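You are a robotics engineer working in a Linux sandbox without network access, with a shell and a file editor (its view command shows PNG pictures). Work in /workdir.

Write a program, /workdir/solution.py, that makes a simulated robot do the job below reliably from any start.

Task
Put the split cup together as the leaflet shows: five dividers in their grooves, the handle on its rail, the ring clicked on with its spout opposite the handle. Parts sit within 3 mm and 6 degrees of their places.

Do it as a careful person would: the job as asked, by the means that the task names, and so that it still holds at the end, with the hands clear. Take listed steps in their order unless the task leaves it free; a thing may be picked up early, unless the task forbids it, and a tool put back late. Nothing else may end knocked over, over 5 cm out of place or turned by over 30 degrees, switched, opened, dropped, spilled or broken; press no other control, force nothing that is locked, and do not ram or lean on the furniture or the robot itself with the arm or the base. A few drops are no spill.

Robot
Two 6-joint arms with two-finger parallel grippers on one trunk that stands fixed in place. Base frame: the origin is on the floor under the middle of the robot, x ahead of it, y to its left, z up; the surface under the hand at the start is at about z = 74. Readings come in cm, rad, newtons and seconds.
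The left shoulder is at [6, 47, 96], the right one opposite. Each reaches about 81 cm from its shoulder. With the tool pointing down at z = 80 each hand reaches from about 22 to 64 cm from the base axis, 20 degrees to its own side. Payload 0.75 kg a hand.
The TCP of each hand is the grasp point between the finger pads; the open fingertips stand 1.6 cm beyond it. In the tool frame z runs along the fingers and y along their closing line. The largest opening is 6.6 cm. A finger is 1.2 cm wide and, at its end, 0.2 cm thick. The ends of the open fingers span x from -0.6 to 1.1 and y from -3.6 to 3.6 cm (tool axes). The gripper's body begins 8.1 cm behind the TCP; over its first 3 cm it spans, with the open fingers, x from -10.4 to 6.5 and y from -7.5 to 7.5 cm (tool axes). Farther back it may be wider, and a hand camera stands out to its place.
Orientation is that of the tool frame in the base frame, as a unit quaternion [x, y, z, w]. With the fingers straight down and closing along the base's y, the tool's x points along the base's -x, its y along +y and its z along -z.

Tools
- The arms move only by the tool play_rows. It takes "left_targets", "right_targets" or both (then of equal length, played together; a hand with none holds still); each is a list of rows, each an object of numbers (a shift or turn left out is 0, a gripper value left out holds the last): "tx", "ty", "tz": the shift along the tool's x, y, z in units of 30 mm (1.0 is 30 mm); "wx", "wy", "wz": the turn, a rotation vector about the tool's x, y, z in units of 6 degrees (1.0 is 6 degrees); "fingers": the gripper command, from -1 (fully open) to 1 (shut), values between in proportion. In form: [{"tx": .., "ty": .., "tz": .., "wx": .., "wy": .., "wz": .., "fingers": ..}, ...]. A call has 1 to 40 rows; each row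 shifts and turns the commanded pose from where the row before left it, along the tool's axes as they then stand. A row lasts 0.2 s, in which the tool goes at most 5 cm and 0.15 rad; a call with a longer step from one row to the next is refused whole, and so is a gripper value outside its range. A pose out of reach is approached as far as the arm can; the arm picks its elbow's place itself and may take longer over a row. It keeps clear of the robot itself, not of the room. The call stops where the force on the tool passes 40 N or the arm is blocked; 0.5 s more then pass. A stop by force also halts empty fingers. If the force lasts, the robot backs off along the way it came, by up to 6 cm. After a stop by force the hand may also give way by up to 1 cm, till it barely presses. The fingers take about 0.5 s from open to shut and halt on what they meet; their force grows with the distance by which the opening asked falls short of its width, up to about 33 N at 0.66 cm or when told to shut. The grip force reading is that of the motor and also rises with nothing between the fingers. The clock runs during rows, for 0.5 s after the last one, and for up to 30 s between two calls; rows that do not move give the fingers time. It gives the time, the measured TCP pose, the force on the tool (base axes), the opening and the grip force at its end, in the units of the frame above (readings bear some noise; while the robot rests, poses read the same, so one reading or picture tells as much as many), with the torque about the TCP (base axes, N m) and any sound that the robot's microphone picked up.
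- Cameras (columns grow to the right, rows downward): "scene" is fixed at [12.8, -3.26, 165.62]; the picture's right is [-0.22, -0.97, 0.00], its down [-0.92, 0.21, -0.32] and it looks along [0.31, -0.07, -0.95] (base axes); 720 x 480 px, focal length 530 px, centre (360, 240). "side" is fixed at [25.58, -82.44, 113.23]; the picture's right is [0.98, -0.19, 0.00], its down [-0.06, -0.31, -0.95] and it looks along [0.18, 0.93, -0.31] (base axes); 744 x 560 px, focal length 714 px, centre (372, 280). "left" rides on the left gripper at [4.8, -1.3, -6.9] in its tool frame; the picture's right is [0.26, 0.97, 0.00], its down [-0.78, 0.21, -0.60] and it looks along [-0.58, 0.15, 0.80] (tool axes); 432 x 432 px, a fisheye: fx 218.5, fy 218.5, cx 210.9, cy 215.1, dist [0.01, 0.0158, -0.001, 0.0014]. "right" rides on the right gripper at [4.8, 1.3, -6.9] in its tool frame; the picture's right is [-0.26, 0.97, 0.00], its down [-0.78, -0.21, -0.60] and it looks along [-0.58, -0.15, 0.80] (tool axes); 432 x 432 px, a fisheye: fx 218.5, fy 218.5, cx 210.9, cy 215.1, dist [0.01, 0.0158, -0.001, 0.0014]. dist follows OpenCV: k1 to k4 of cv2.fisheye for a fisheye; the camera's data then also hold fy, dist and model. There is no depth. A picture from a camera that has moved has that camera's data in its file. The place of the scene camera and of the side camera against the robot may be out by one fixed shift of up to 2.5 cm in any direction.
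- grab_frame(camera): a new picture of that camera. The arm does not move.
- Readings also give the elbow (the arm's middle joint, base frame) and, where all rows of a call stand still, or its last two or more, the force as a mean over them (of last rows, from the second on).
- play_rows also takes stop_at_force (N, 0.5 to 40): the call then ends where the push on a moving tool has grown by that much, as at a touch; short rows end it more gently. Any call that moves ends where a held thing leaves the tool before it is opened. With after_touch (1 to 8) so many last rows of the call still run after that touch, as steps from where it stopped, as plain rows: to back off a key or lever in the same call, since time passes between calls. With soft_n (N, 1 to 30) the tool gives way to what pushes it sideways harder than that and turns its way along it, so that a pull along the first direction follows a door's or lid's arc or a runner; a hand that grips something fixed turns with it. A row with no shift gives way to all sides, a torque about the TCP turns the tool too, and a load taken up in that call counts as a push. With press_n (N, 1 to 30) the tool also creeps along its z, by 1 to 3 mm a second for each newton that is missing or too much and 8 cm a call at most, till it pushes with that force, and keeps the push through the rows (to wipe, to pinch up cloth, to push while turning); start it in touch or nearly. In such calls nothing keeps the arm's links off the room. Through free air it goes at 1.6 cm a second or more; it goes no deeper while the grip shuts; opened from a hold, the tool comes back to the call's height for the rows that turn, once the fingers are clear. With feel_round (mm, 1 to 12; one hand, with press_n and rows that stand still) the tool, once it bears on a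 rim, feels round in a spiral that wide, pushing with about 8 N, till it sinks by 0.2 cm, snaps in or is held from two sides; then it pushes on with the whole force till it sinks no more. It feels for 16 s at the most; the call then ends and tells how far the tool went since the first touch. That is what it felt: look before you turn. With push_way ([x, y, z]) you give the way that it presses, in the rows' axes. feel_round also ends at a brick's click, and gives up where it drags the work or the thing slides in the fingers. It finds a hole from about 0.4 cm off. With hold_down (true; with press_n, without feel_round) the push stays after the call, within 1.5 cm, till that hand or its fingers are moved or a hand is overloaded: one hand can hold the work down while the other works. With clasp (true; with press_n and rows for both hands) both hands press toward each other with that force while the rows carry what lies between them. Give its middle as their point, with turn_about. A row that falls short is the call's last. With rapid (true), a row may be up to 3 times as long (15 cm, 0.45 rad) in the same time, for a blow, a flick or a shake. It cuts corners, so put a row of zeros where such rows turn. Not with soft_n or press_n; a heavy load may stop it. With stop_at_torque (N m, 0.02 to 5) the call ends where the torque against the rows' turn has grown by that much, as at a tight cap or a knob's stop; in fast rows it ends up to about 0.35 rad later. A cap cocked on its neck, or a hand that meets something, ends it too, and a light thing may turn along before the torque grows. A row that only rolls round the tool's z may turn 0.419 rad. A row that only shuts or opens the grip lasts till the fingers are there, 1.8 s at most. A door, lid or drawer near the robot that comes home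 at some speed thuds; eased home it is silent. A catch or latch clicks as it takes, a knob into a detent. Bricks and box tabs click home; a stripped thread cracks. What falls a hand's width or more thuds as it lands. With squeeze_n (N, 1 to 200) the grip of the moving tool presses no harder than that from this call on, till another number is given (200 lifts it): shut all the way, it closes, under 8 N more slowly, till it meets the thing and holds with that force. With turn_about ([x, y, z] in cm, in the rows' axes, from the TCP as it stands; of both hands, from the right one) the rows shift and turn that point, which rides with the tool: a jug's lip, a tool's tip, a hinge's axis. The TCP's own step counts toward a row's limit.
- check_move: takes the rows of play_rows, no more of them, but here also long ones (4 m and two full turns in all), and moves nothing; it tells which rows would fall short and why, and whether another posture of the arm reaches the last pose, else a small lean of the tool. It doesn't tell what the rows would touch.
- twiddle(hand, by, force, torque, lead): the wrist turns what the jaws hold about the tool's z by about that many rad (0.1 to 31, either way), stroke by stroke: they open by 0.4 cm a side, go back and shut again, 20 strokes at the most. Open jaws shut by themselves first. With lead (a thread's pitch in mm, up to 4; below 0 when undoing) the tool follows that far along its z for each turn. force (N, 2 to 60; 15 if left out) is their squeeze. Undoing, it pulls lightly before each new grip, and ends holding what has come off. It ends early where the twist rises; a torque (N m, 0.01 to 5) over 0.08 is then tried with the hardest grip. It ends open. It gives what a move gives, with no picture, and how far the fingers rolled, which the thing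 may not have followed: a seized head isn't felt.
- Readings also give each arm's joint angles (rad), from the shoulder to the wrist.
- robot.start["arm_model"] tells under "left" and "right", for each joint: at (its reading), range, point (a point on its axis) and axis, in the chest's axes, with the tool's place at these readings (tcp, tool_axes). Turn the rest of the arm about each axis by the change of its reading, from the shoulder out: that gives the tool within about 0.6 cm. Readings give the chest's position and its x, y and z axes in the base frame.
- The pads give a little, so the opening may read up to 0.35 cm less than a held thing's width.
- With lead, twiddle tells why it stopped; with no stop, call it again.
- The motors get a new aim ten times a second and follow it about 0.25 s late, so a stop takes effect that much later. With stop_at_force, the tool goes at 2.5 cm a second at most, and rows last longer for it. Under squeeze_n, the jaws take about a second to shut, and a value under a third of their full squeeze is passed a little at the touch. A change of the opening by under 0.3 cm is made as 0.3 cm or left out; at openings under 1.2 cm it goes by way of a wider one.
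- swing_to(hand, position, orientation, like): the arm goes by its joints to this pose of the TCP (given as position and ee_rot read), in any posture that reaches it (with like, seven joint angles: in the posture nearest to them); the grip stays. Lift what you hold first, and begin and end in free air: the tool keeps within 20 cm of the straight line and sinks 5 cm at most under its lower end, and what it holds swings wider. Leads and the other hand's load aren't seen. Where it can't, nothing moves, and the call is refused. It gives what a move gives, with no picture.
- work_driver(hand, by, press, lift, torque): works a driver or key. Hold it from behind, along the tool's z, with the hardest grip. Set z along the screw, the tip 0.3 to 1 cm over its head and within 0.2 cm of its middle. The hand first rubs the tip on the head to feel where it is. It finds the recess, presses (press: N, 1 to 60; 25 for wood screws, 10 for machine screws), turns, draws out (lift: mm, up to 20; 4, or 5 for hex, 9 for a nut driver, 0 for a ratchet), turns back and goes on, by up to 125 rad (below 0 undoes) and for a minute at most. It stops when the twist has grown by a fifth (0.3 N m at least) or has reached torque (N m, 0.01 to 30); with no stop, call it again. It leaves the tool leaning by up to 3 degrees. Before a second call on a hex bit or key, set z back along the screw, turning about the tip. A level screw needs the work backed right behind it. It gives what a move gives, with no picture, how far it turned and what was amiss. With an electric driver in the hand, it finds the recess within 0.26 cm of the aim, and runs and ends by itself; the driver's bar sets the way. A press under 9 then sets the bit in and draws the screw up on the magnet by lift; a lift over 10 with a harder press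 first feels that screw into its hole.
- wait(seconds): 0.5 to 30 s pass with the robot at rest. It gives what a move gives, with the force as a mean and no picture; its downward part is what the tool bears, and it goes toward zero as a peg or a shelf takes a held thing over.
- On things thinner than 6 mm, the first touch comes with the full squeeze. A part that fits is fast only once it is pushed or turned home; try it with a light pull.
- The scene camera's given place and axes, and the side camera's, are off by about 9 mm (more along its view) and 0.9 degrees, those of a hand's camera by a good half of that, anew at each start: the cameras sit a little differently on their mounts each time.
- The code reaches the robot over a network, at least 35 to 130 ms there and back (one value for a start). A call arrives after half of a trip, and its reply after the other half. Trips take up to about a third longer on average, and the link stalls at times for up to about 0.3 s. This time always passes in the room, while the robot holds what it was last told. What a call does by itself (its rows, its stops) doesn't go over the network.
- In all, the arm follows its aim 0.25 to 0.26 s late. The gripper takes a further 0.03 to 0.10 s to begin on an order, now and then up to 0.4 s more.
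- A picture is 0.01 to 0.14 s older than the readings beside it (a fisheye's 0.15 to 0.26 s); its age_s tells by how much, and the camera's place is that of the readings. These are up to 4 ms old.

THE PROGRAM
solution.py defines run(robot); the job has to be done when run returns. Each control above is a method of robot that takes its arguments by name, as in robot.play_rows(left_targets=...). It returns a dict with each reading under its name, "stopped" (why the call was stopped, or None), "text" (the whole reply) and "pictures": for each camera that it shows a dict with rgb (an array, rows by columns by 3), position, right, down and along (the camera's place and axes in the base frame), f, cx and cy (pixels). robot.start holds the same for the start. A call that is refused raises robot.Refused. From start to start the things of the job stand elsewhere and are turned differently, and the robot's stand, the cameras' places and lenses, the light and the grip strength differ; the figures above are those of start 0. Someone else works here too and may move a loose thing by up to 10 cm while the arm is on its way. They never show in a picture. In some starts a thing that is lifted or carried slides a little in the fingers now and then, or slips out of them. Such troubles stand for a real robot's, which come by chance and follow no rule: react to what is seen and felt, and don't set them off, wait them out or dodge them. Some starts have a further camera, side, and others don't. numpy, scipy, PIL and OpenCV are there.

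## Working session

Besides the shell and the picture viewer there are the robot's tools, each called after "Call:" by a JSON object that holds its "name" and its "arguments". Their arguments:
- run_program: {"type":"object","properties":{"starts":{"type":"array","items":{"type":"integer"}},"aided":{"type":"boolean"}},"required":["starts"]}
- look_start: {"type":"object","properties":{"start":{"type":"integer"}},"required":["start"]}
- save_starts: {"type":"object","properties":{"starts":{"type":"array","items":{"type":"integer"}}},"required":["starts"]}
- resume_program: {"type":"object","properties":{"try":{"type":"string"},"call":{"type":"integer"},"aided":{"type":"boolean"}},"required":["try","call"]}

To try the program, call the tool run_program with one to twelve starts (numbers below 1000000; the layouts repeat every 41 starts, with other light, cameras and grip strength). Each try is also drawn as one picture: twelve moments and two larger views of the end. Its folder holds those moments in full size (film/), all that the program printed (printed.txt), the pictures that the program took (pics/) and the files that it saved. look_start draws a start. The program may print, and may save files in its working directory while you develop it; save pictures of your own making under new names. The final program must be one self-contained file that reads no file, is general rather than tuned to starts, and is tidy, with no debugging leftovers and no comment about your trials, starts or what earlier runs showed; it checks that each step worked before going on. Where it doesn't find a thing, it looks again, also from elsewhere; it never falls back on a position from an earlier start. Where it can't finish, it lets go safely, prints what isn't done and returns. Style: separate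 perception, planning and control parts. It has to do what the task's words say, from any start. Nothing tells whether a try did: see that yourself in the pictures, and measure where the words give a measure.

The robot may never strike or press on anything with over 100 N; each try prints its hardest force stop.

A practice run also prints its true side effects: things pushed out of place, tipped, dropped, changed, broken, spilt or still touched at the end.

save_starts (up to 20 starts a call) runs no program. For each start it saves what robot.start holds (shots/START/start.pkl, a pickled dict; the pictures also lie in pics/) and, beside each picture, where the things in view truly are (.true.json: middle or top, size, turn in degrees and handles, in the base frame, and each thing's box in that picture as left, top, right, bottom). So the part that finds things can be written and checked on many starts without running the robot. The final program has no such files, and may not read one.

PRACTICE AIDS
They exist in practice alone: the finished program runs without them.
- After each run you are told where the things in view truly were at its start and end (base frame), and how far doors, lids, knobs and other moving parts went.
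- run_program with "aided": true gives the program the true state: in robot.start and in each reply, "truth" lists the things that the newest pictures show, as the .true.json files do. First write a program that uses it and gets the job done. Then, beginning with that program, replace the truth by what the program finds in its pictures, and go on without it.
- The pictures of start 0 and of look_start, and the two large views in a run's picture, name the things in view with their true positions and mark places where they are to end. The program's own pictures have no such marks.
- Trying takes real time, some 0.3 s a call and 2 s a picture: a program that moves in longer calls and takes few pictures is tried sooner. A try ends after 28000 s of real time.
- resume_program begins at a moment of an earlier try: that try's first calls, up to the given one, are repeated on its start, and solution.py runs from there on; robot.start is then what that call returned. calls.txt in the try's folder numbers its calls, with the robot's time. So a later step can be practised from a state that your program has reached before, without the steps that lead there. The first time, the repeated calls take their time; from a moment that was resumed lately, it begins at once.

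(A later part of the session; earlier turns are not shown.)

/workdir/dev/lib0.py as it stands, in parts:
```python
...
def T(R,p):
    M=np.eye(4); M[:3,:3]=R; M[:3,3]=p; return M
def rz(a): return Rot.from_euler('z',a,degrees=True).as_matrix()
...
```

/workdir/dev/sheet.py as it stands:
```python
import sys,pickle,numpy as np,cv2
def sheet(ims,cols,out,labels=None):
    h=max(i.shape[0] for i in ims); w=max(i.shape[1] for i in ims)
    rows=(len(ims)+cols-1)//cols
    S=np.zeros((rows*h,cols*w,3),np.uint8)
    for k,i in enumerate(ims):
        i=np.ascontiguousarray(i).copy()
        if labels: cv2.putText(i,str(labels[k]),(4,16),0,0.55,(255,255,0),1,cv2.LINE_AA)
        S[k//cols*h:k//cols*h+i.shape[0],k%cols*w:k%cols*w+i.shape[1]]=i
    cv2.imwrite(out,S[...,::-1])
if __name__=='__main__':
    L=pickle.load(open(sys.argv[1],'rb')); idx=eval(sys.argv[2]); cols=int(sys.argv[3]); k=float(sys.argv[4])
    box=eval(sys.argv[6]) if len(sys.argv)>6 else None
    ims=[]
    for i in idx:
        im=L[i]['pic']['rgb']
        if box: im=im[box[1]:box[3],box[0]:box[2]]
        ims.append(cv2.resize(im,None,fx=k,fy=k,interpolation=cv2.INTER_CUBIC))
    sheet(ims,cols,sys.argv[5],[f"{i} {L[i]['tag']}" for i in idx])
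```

View /workdir/view/a.png

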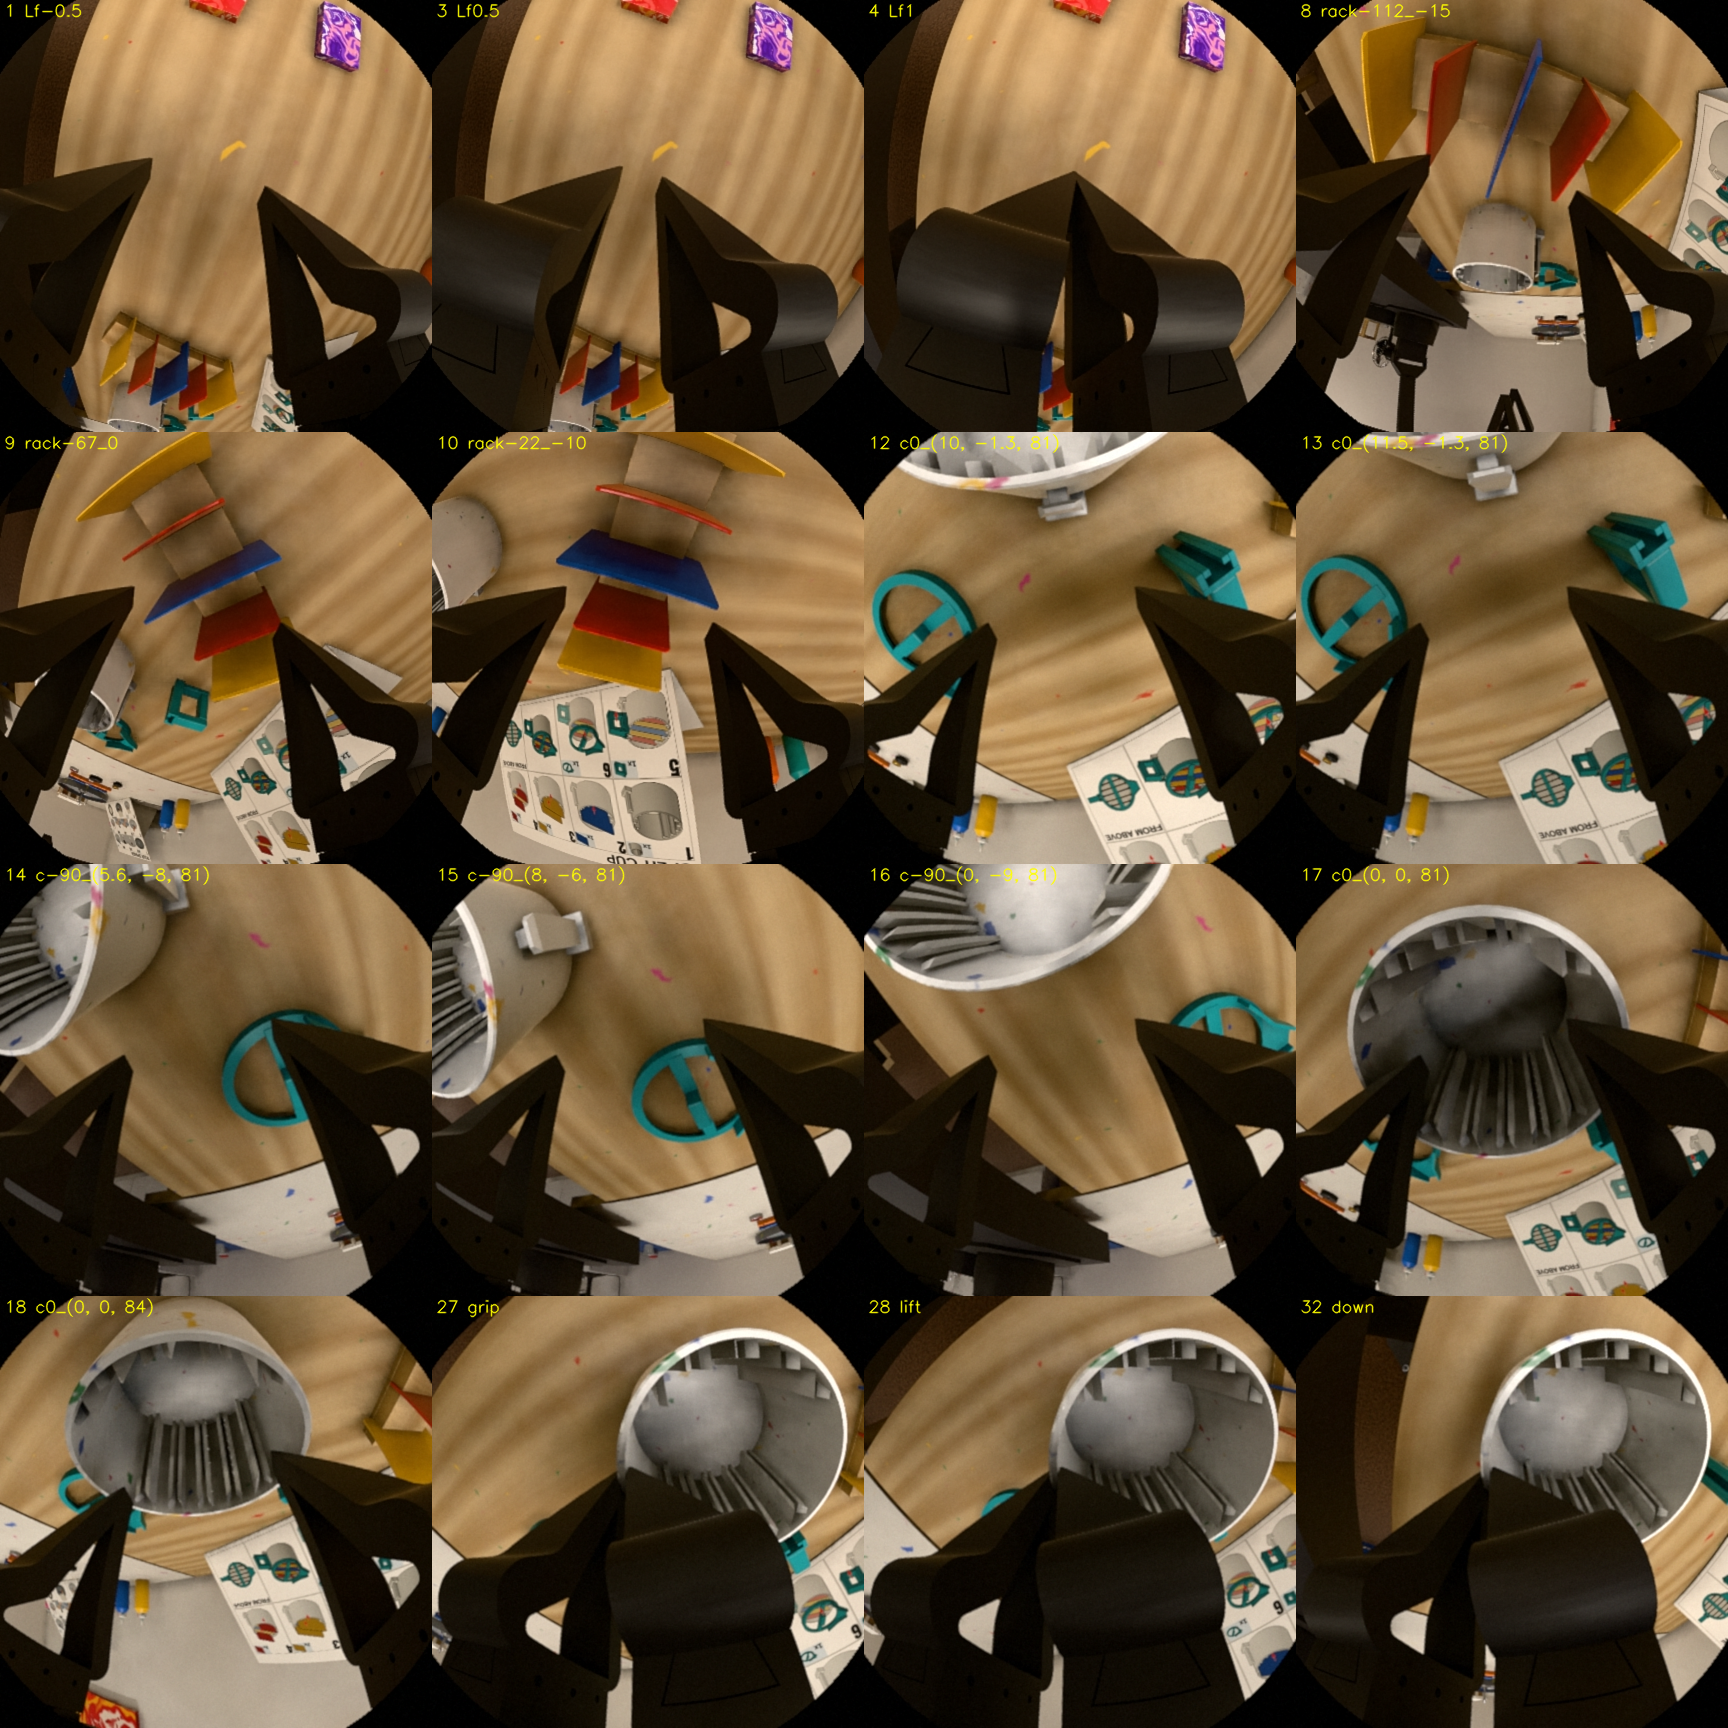

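```bash
cd /workdir; cat > dev/geo.py <<'E'
"""dev-only measuring helpers"""
import numpy as np, cv2, pickle
from scipy.spatial.transform import Rotation as Rot
from scipy.optimize import least_squares
from scipy.ndimage import map_coordinates, gaussian_filter
from lib0 import T,rz,ry,rx,down
from sheet import sheet
def inv(M): return np.linalg.inv(M)
def tw(v): return T(Rot.from_rotvec(v[3:6]).as_matrix(),v[:3])
def ap(M,P): return np.asarray(P)@M[:3,:3].T+M[:3,3]
def campose(p):
    R=np.stack([p['right'],p['down'],p['along']],1); u,_,vt=np.linalg.svd(R); return T(u@vt,p['position'])
def proj(p,P):
    P=np.asarray(P,float)
    if p.get('model')=='fisheye':
        r=np.hypot(P[...,0],P[...,1])+1e-12; th=np.arctan2(r,P[...,2]); k=p['dist']; t2=th*th
        d=th*(1+t2*(k[0]+t2*(k[1]+t2*(k[2]+t2*k[3]))))/r
        return np.stack([p['f']*d*P[...,0]+p['cx'],p['f']*d*P[...,1]+p['cy']],-1)
    return np.stack([p['f']*P[...,0]/P[...,2]+p['cx'],p['f']*P[...,1]/P[...,2]+p['cy']],-1)
def rays(p,uv):
    x=(np.asarray(uv,float)-[p['cx'],p['cy']])/p['f']
    if p.get('model')=='fisheye':
        d=np.hypot(x[...,0],x[...,1])+1e-12; th=d.copy(); k=p['dist']
        for _ in range(12): t2=th*th; th=d/(1+t2*(k[0]+t2*(k[1]+t2*(k[2]+t2*k[3]))))
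        return np.concatenate([x*(np.sin(th)/d)[...,None],np.cos(th)[...,None]],-1)
    v=np.concatenate([x,np.ones_like(x[...,:1])],-1); return v/np.linalg.norm(v,axis=-1,keepdims=True)
def samp(img,uv):
    sh=uv.shape[:-1]; u=uv.reshape(-1,2)
    if img.ndim==2: return map_coordinates(img,[u[:,1],u[:,0]],order=3 if img.dtype==np.float64 else 1,mode='nearest').reshape(sh)
    return np.stack([samp(img[...,c],uv) for c in range(img.shape[2])],-1)
def lin(p): return (p['rgb']/255.)**2.2
def rect(p,M,O,U,V,nu,nv):
    """picture on a plane of the object frame (M: cam<-obj)"""
    g=np.array(O)+np.arange(nu)[None,:,None]*np.array(U)+np.arange(nv)[:,None,None]*np.array(V)
    uv=proj(p,ap(M,g)).astype(np.float32)
    return cv2.remap(p['rgb'],uv[...,0],uv[...,1],cv2.INTER_CUBIC)
def circle(r,z,n=120):
    a=np.arange(n)*2*np.pi/n; return np.stack([r*np.cos(a),r*np.sin(a),0*a+z],1),np.stack([np.cos(a),np.sin(a),0*a],1)
def rimfit(p,M,ro=5.1,ri=4.8,free=False,H=8.5):
    B=lin(p)[...,2].copy(); dark=cv2.dilate((p['rgb'].max(2)<45).astype(np.uint8),np.ones((7,7)))
    Bs=gaussian_filter(B,0.6)
    for it,rng in enumerate((25,15,8,4,2,2)):
        obs=[]
        for r,sg in (((ro+ri)/2,0),) if it<4 else ((ro,-1),(ri,1)):
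            P,N=circle(r,H); uv=proj(p,ap(M,P)); 
            Tn=np.cross([0,0,1],N); t=proj(p,ap(M,P+.01*Tn))-uv; n=np.stack([t[:,1],-t[:,0]],1); n/=np.linalg.norm(n,axis=1,keepdims=True)
            n*=np.sign(((proj(p,ap(M,P+.01*N))-uv)*n).sum(1))[:,None]
            s=np.arange(-rng,rng+.01,.1 if it>=4 else .5); q=uv[:,None]+s[None,:,None]*n[:,None]
            if sg==0:
                c=samp(Bs,q); g=np.minimum(c-samp(Bs,q+5*n[:,None]),c-samp(Bs,q-5*n[:,None]))
            else: g=sg*(samp(Bs,q+.3*n[:,None])-samp(Bs,q-.3*n[:,None]))
            k=g.argmax(1); tgt=uv+s[k][:,None]*n
            ok=(samp(dark.astype(np.float32),tgt)<.1)&(g.max(1)>.25*np.median(g.max(1)))&(tgt.min(1)>3)&(tgt.max(1)<428)
            obs.append((N[ok],n[ok],tgt[ok],r))
        def res(v):
            M2=M@T(np.eye(3),[0,0,H])@tw(np.r_[v[:5],0]); out=[]
            for j,(N,n,tgt,r) in enumerate(obs):
                rr=r+(v[5] if free and j==1 else 0)
                out.append(((proj(p,ap(M2,N*rr))-tgt)*n).sum(1))
            return np.r_[np.concatenate(out),v[3:5]*(30 if it<3 else 1),v[5]*1e-3]
        o=least_squares(res,np.zeros(6),loss='cauchy',f_scale=max(.3,rng/6)); v=o.x
        M=M@T(np.eye(3),[0,0,H])@tw(np.r_[v[:5],0])@T(np.eye(3),[0,0,-H])
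        if free and it>=4: ri+=v[5]
    return M,np.median(abs(o.fun)),ri
E
cat > dev/m1.py <<'E'
from geo import *
L=pickle.load(open('../runs/004_start0/log.pkl','rb'))[:22]
cup=T(rz(-19),[35.2-0.65*np.cos(np.radians(-19)),-11.7-0.65*np.sin(np.radians(-19)),74])
out=[]
for l in L:
    p=l['pic']; C=campose(p); M,e,ri=rimfit(p,inv(C)@cup,free=True); W=C@M
    print(l['tag'],round(e,3),round(ri,3),np.round((W@[0,0,8.5,1])[:3],2),np.round(np.degrees(W[:2,2]),2),np.round(inv(M)[:3,3],2))
    out.append(M)
pickle.dump(out,open('cupM.pkl','wb'))
E
cd dev; python3 m1.py
```

```text
cup-19_91 0.103 4.838 [ 34.21 -11.5   82.58] [ 0.19 -0.45] [-2.63  0.42 24.28]
cup-19_85 0.196 4.837 [ 34.1  -11.59  82.68] [-0.04 -0.3 ] [-3.82  0.69 18.26]
cup26_91 0.105 4.841 [ 34.46 -11.75  82.64] [0.03 0.79] [-2.47 -1.62 23.49]
cup26_85 0.108 4.843 [ 34.49 -11.74  82.69] [0.01 0.36] [-3.01 -2.57 18.21]
cup71_91 0.101 4.843 [ 34.82 -11.68  82.63] [-0.9   1.15] [-0.37 -3.04 23.43]
cup71_85 0.18 4.837 [ 34.83 -11.63  82.69] [-0.58  0.92] [-0.61 -4.12 18.24]
cup116_91 0.108 4.839 [ 35.06 -11.39  82.67] [-1.38  1.52] [ 1.65 -2.89 22.83]
cup116_85 0.191 4.842 [ 34.97 -11.26  82.69] [-1.15  0.87] [ 2.59 -3.34 18.35]
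cup161_91 0.102 4.835 [ 35.01 -11.03  82.7 ] [-2.16  0.38] [ 3.06 -0.72 22.91]
cup161_85 0.158 4.836 [ 34.82 -10.9   82.69] [-1.72  0.35] [ 4.16 -0.5  18.18]
cup116_91 0.099 4.842 [ 35.05 -11.38  82.68] [-1.43  1.19] [ 1.84 -2.7  22.98]
cup116_85 0.194 4.843 [ 35.   -11.23  82.68] [-1.23  0.95] [ 2.65 -3.4  18.27]
cup71_91 0.098 4.846 [ 34.83 -11.69  82.63] [-0.88  1.04] [-0.46 -2.86 23.11]
cup71_85 0.185 4.839 [ 34.82 -11.62  82.69] [-0.75  0.96] [-0.52 -4.08 18.3 ]
cup26_91 0.102 4.841 [ 34.53 -11.76  82.65] [-0.25  0.8 ] [-2.26 -1.64 23.08]
cup26_85 0.106 4.841 [ 34.44 -11.73  82.67] [-0.04  0.56] [-2.94 -2.38 18.45]
cup-19_91 0.102 4.839 [ 34.22 -11.55  82.63] [0.16 0.1 ] [-2.8   0.34 23.21]
cup-19_85 0.191 4.84 [ 34.09 -11.6   82.7 ] [-0.06 -0.3 ] [-3.93  0.61 18.42]
cup-64_91 0.103 4.843 [ 34.21 -11.19  82.65] [-0.32 -0.83] [-1.69  2.15 23.08]
cup-64_85 0.181 4.836 [ 33.96 -11.19  82.69] [-0.47 -0.62] [-2.01  3.38 18.59]
cup-109_91 0.102 4.844 [ 34.42 -10.93  82.65] [-1.08 -1.1 ] [ 0.76  2.37 23.03]
cup-109_85 0.184 4.836 [ 34.16 -10.83  82.71] [-1.17 -0.79] [ 1.2   3.9  18.34]
```

```bash
cd /workdir/dev; cat > m2.py <<'E'
from geo import *
L=pickle.load(open('../runs/004_start0/log.pkl','rb'))[:22]
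L2=pickle.load(open('../runs/005_start0/log.pkl','rb')); L+= [L2[i] for i in (17,18,26,27,15,14,16)]
cup=T(rz(-19),[35.2-0.65*np.cos(np.radians(-19)),-11.7-0.65*np.sin(np.radians(-19)),74])
Ms=[];ref=None
for l in L:
    p=l['pic']; C=campose(p); M,e,ri=rimfit(p,inv(C)@cup,ri=4.84)
    P,_=circle(4.97,8.5,1440); c=samp(lin(p)**(1/2.2),proj(p,ap(M,P))); ch=c/c.sum(1,keepdims=True); ch-=np.median(ch,0); ch[c.max(1)<.3]=0
    if ref is None: ref=ch
    sh=np.arange(-30,31); sc=[(np.roll(ch,-k,0)*ref).sum() for k in sh]; k=int(np.argmax(sc)); k=min(max(k,1),59)
    d=(sh[k]+.5*(sc[k-1]-sc[k+1])/(sc[k-1]-2*sc[k]+sc[k+1]))/4
    M=M@T(rz(d),[0,0,0]); Ms.append(M); print(l['tag'],round(e,2),round(d,2),np.round(inv(M)[:3,3],1))
pickle.dump([(l['pic'],M) for l,M in zip(L,Ms)],open('cupviews.pkl','wb'))
ims=[];lab=[]
for z in (8.2,7.8,7.4,7.0):
    a=np.mean([rect(L[i]['pic'],Ms[i],[-6.5,5.5,z],[1/65,0,0],[0,-1/65,0],845,715).astype(float) for i in range(1,22,2)],0)
    ims.append(np.clip((a-50)*1.9,0,255).astype(np.uint8)); lab.append(z)
sheet(ims,2,'../view/a.png',lab)
E
python3 m2.py
```

```text
cup-19_91 0.1 0.0 [-2.6  0.4 24.3]
cup-19_85 0.19 0.2 [-3.8  0.7 18.3]
cup26_91 0.1 -0.04 [-2.5 -1.6 23.5]
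cup26_85 0.11 0.12 [-3.  -2.6 18.2]
cup71_91 0.1 -0.03 [-0.4 -3.  23.4]
cup71_85 0.2 0.14 [-0.6 -4.1 18.2]
cup116_91 0.1 0.02 [ 1.7 -2.9 22.8]
cup116_85 0.19 0.21 [ 2.6 -3.4 18.3]
cup161_91 0.1 0.2 [ 3.1 -0.7 22.9]
cup161_85 0.19 0.1 [ 4.2 -0.5 18.2]
cup116_91 0.1 -0.05 [ 1.8 -2.7 23. ]
cup116_85 0.2 0.05 [ 2.7 -3.4 18.3]
cup71_91 0.1 -0.01 [-0.5 -2.9 23.1]
cup71_85 0.19 0.09 [-0.5 -4.1 18.3]
cup26_91 0.1 -0.13 [-2.3 -1.7 23.1]
cup26_85 0.1 0.09 [-2.9 -2.4 18.4]
cup-19_91 0.1 0.05 [-2.8  0.3 23.2]
cup-19_85 0.19 0.29 [-3.9  0.6 18.4]
cup-64_91 0.1 0.04 [-1.7  2.2 23.1]
cup-64_85 0.19 0.09 [-2.   3.4 18.6]
cup-109_91 0.1 -0.01 [ 0.7  2.3 23. ]
cup-109_85 0.19 -0.15 [ 1.2  3.9 18.3]
c0_(0, 0, 81) 0.2 -0.38 [-3.9  1.9 14.4]
c0_(0, 0, 84) 0.2 -0.12 [-6.3  2.  14.7]
pregrip 0.2 -6.35 [-4.1 -3.6 15.5]
grip 0.15 0.8 [-4.4 -3.2 15.5]
c-90_(8, -6, 81) 0.21 1.34 [ 9.8 -2.4 14.6]
c-90_(5.6, -8, 81) 0.2 1.14 [ 7.2 -4.9 14.7]
c-90_(0, -9, 81) 0.3 1.9 [ 1.5 -4.2 14.2]
```

View /workdir/view/a.png

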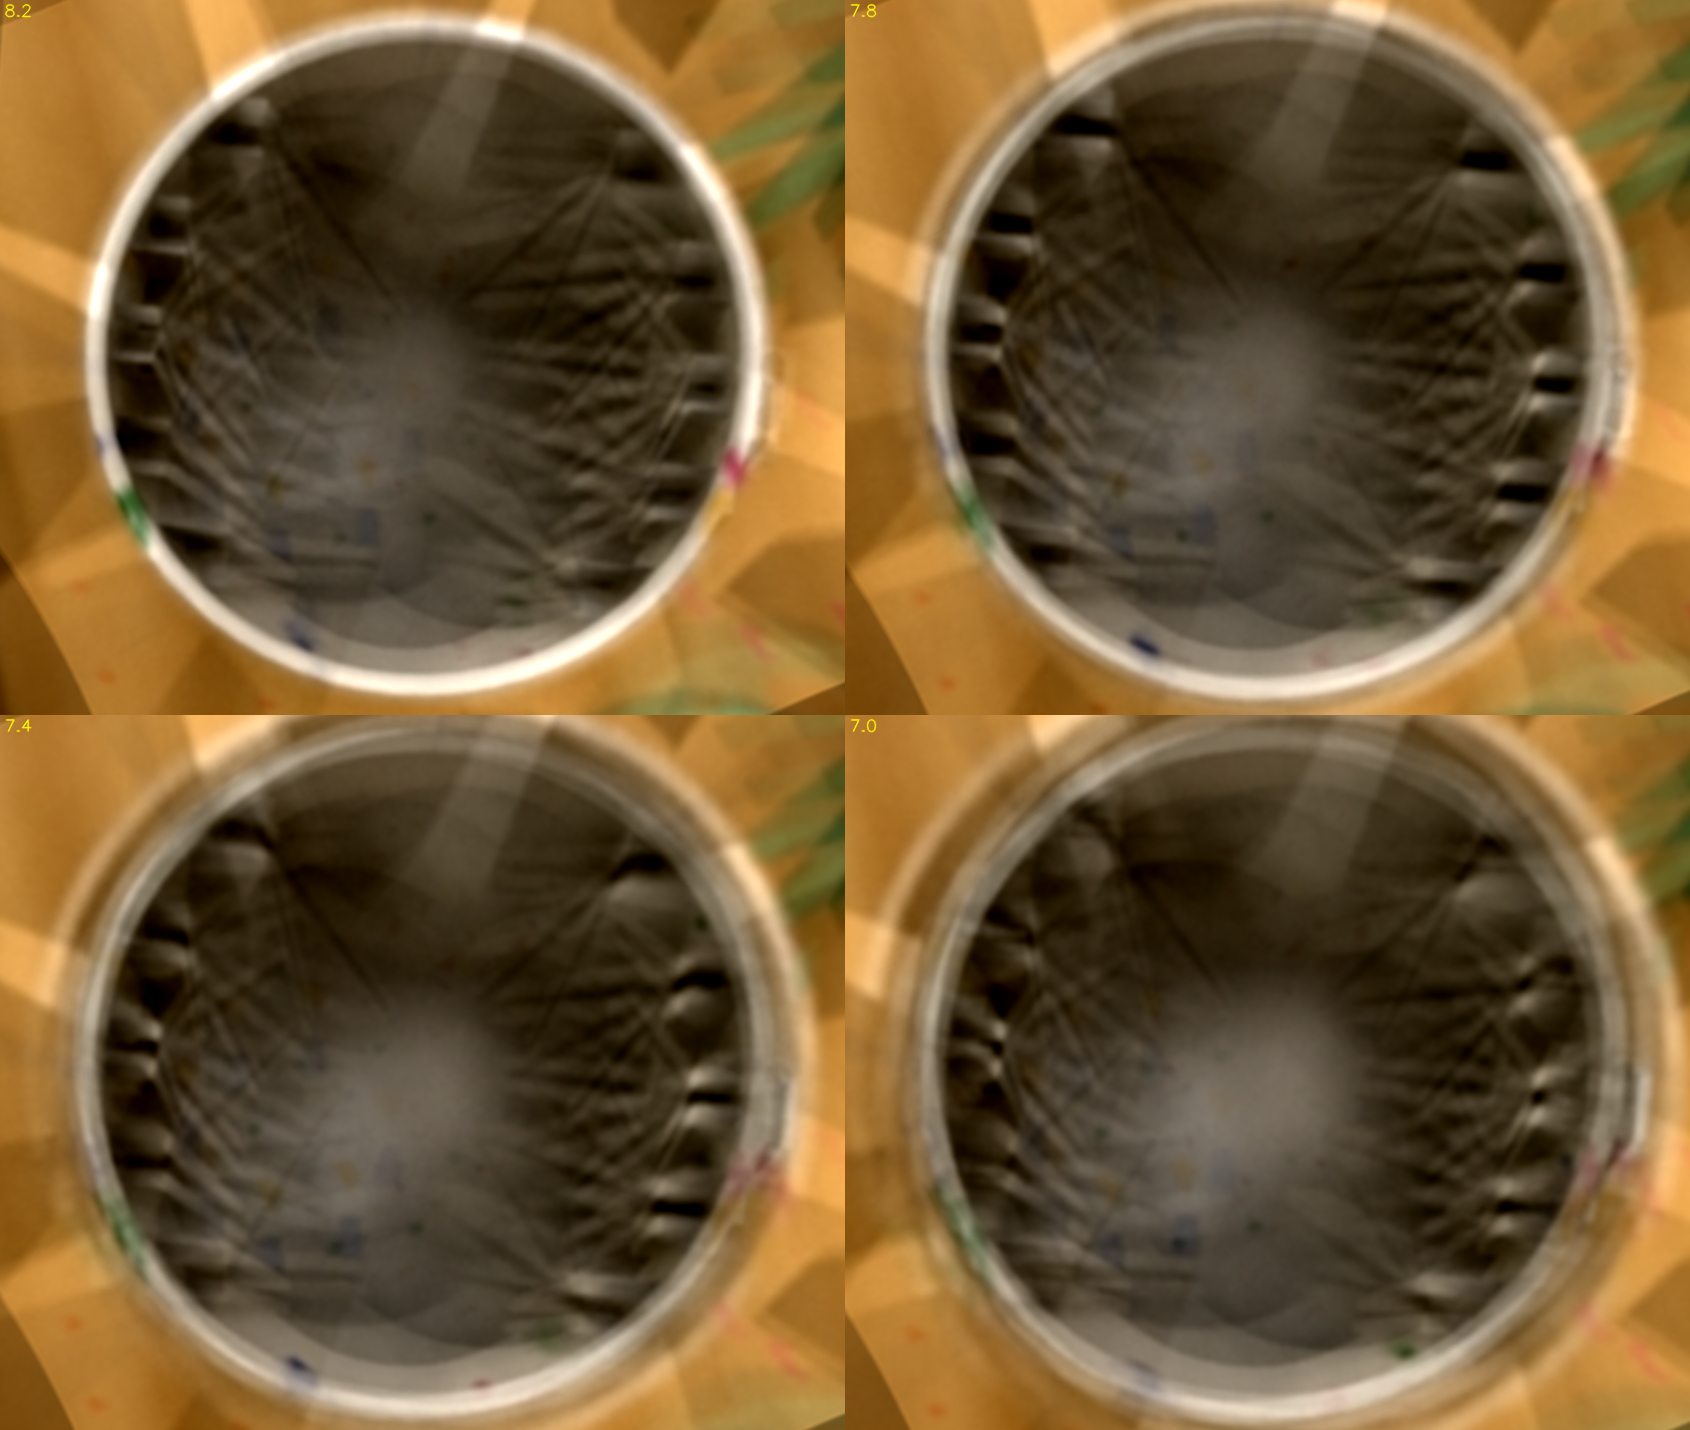

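```bash
cd /workdir/dev; cat > m3.py <<'E'
from geo import *
V=pickle.load(open('cupviews.pkl','rb'))
V=[(p,M@T(rz(-5.2),[0,0,0])) for p,M in V]
pickle.dump(V,open('cupviews2.pkl','wb'))
def grid(im,k,o0,o1,s1=-1):
    im=np.ascontiguousarray(im)
    for u in range(-12,13):
        x=int(round((u-o0)*k)); y=int(round(s1*(u-o1)*k))
        if 0<=x<im.shape[1]: cv2.line(im,(x,0),(x,8),(255,255,0)); cv2.line(im,(x,im.shape[0]-8),(x,im.shape[0]),(255,255,0)); cv2.putText(im,str(u),(x+2,im.shape[0]-10),0,.4,(255,255,0))
        if 0<=y<im.shape[0]: cv2.line(im,(0,y),(8,y),(255,255,0)); cv2.line(im,(im.shape[1]-8,y),(im.shape[1],y),(255,255,0)); cv2.putText(im,str(u),(10,y+4),0,.4,(255,255,0))
    return im
if __name__=='__main__':
    ims=[]
    a=np.mean([rect(*V[i],[-6.5,5.5,7.7],[1/80,0,0],[0,-1/80,0],1040,880).astype(float) for i in range(1,22,2)],0)
    a=(a+a[::-1]+a[:,::-1]+a[::-1,::-1])/4
    ims.append(grid(np.clip((a-50)*2.5,0,255).astype(np.uint8),80,-6.5,5.5)[:,300:])
    for i in (22,23,1):
        a=rect(*V[i],[4.1,-4.5,9.0],[0,1/80,0],[0,0,-1/80],720,760).astype(float); a=(a-np.percentile(a,3))/(np.percentile(a,93)-np.percentile(a,3))*220
        ims.append(grid(np.clip(a,0,255).astype(np.uint8),80,-4.5,9))
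    sheet(ims,2,'../view/a.png')
E
python3 m3.py
```

```text
(no output)
```

View /workdir/view/a.png

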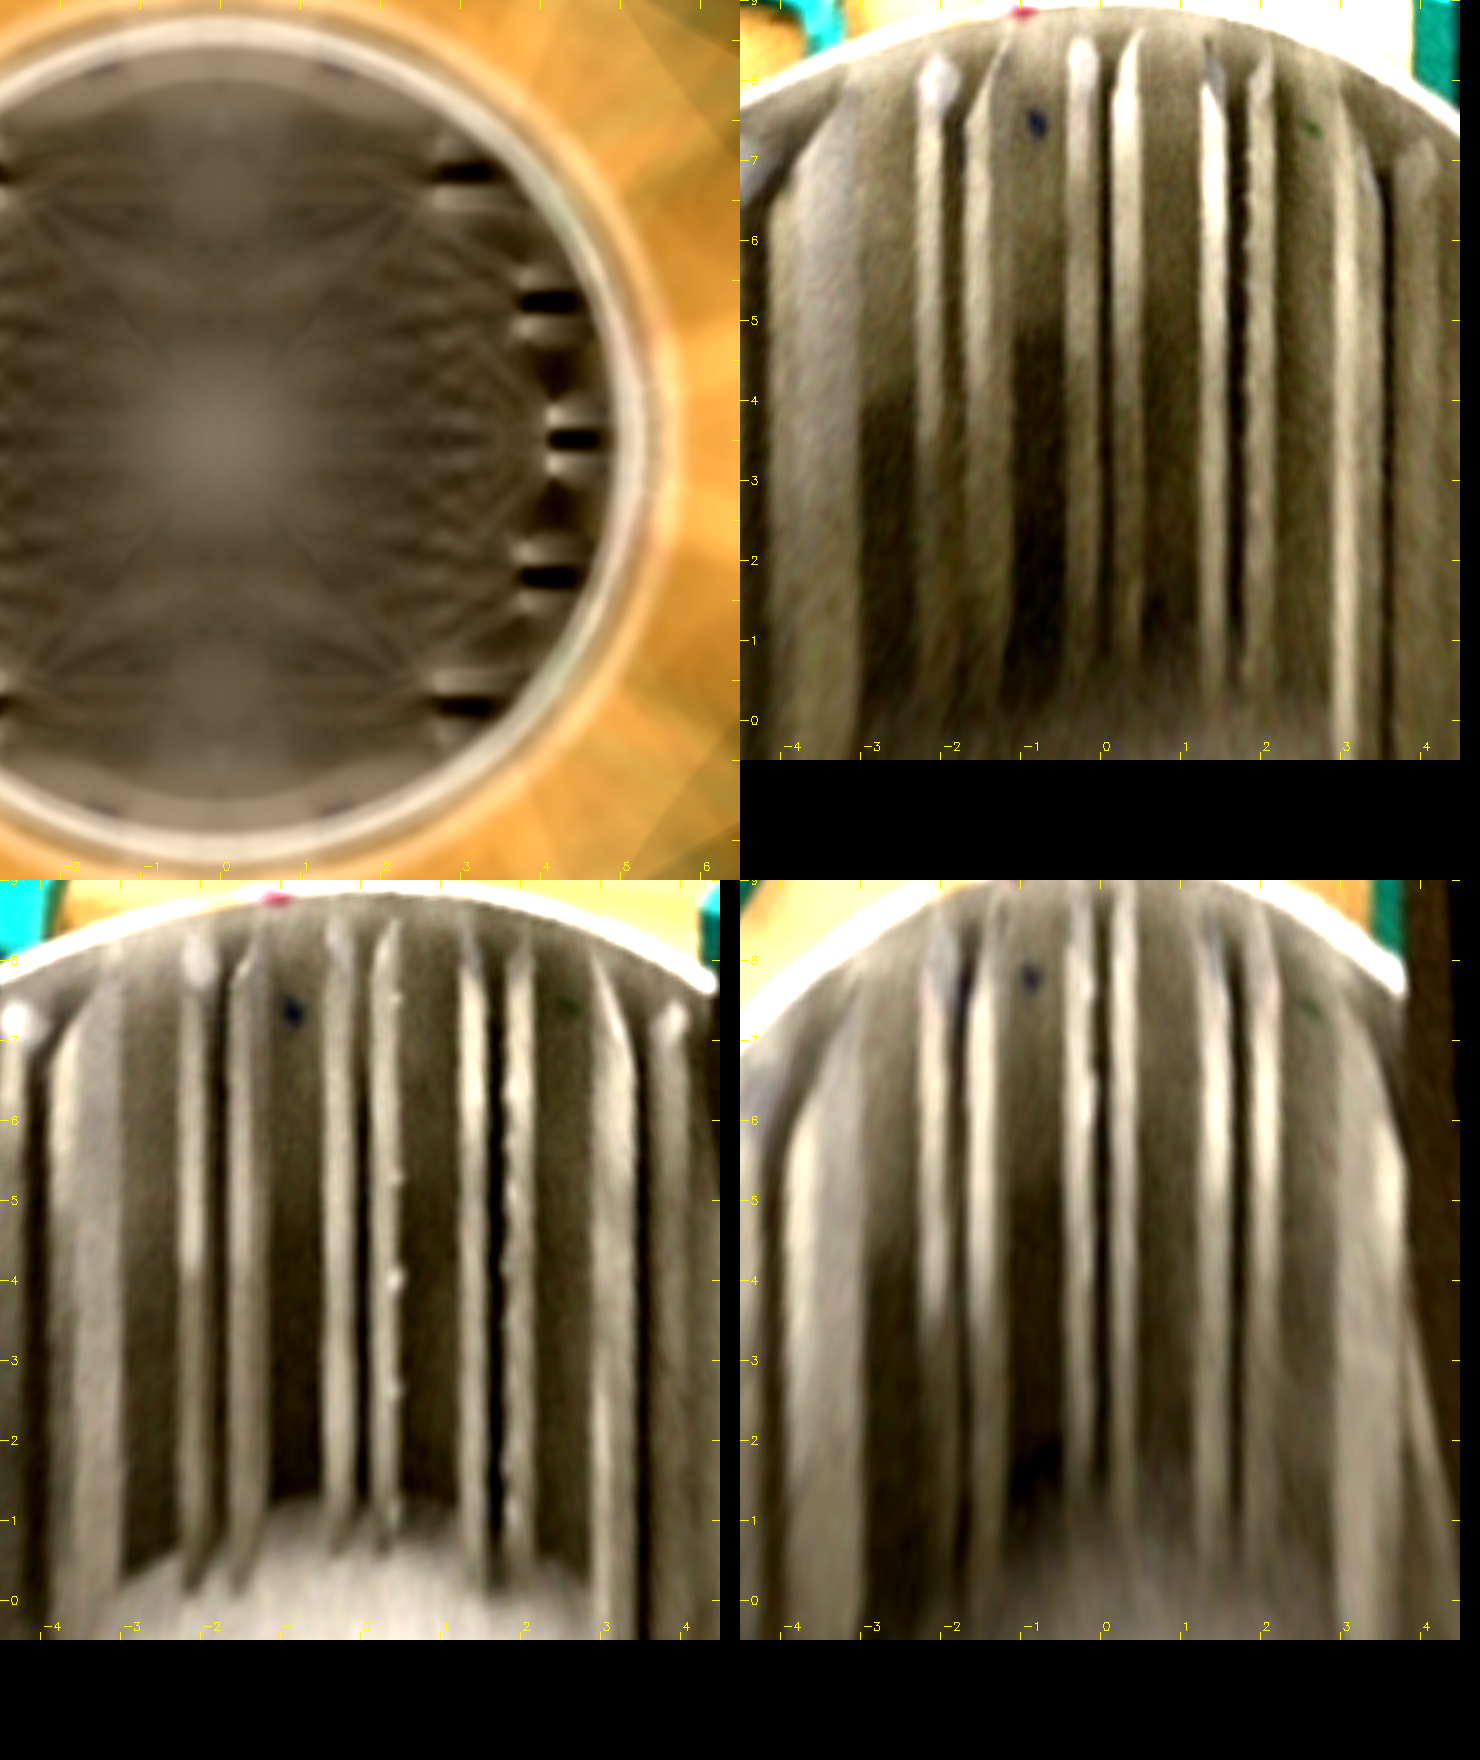

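```bash
cd /workdir/dev; cat > m4.py <<'E'
from geo import *
from m3 import grid
V=pickle.load(open('cupviews2.pkl','rb'))
L=pickle.load(open('../runs/004_start0/log.pkl','rb')); L2=pickle.load(open('../runs/005_start0/log.pkl','rb'))
def c(l,x,y,w=45,k=5):
    im=l['pic']['rgb']; x=min(max(x,w),im.shape[1]-w); y=min(max(y,w),im.shape[0]-w)
    return cv2.resize(im[y-w:y+w,x-w:x+w],None,fx=k,fy=k,interpolation=cv2.INTER_CUBIC)
ims=[c(L2[15],120,70),c(L2[13],198,45),c(L2[12],198,65),c(L[26],330,85),c(L[27],338,40),c(L[29],75,82),c(L[31],100,178),c(L[9],203,50),
 c(L2[13],335,120),c(L2[12],335,135),c(L[23],205,95),c(L[27],225,105),c(L[29],205,95),c(L[31],190,102),c(L[7],60,145),c(L[25],228,98)]
sheet(ims,4,'../view/a.png')
E
python3 m4.py
```

```text
(no output)
```

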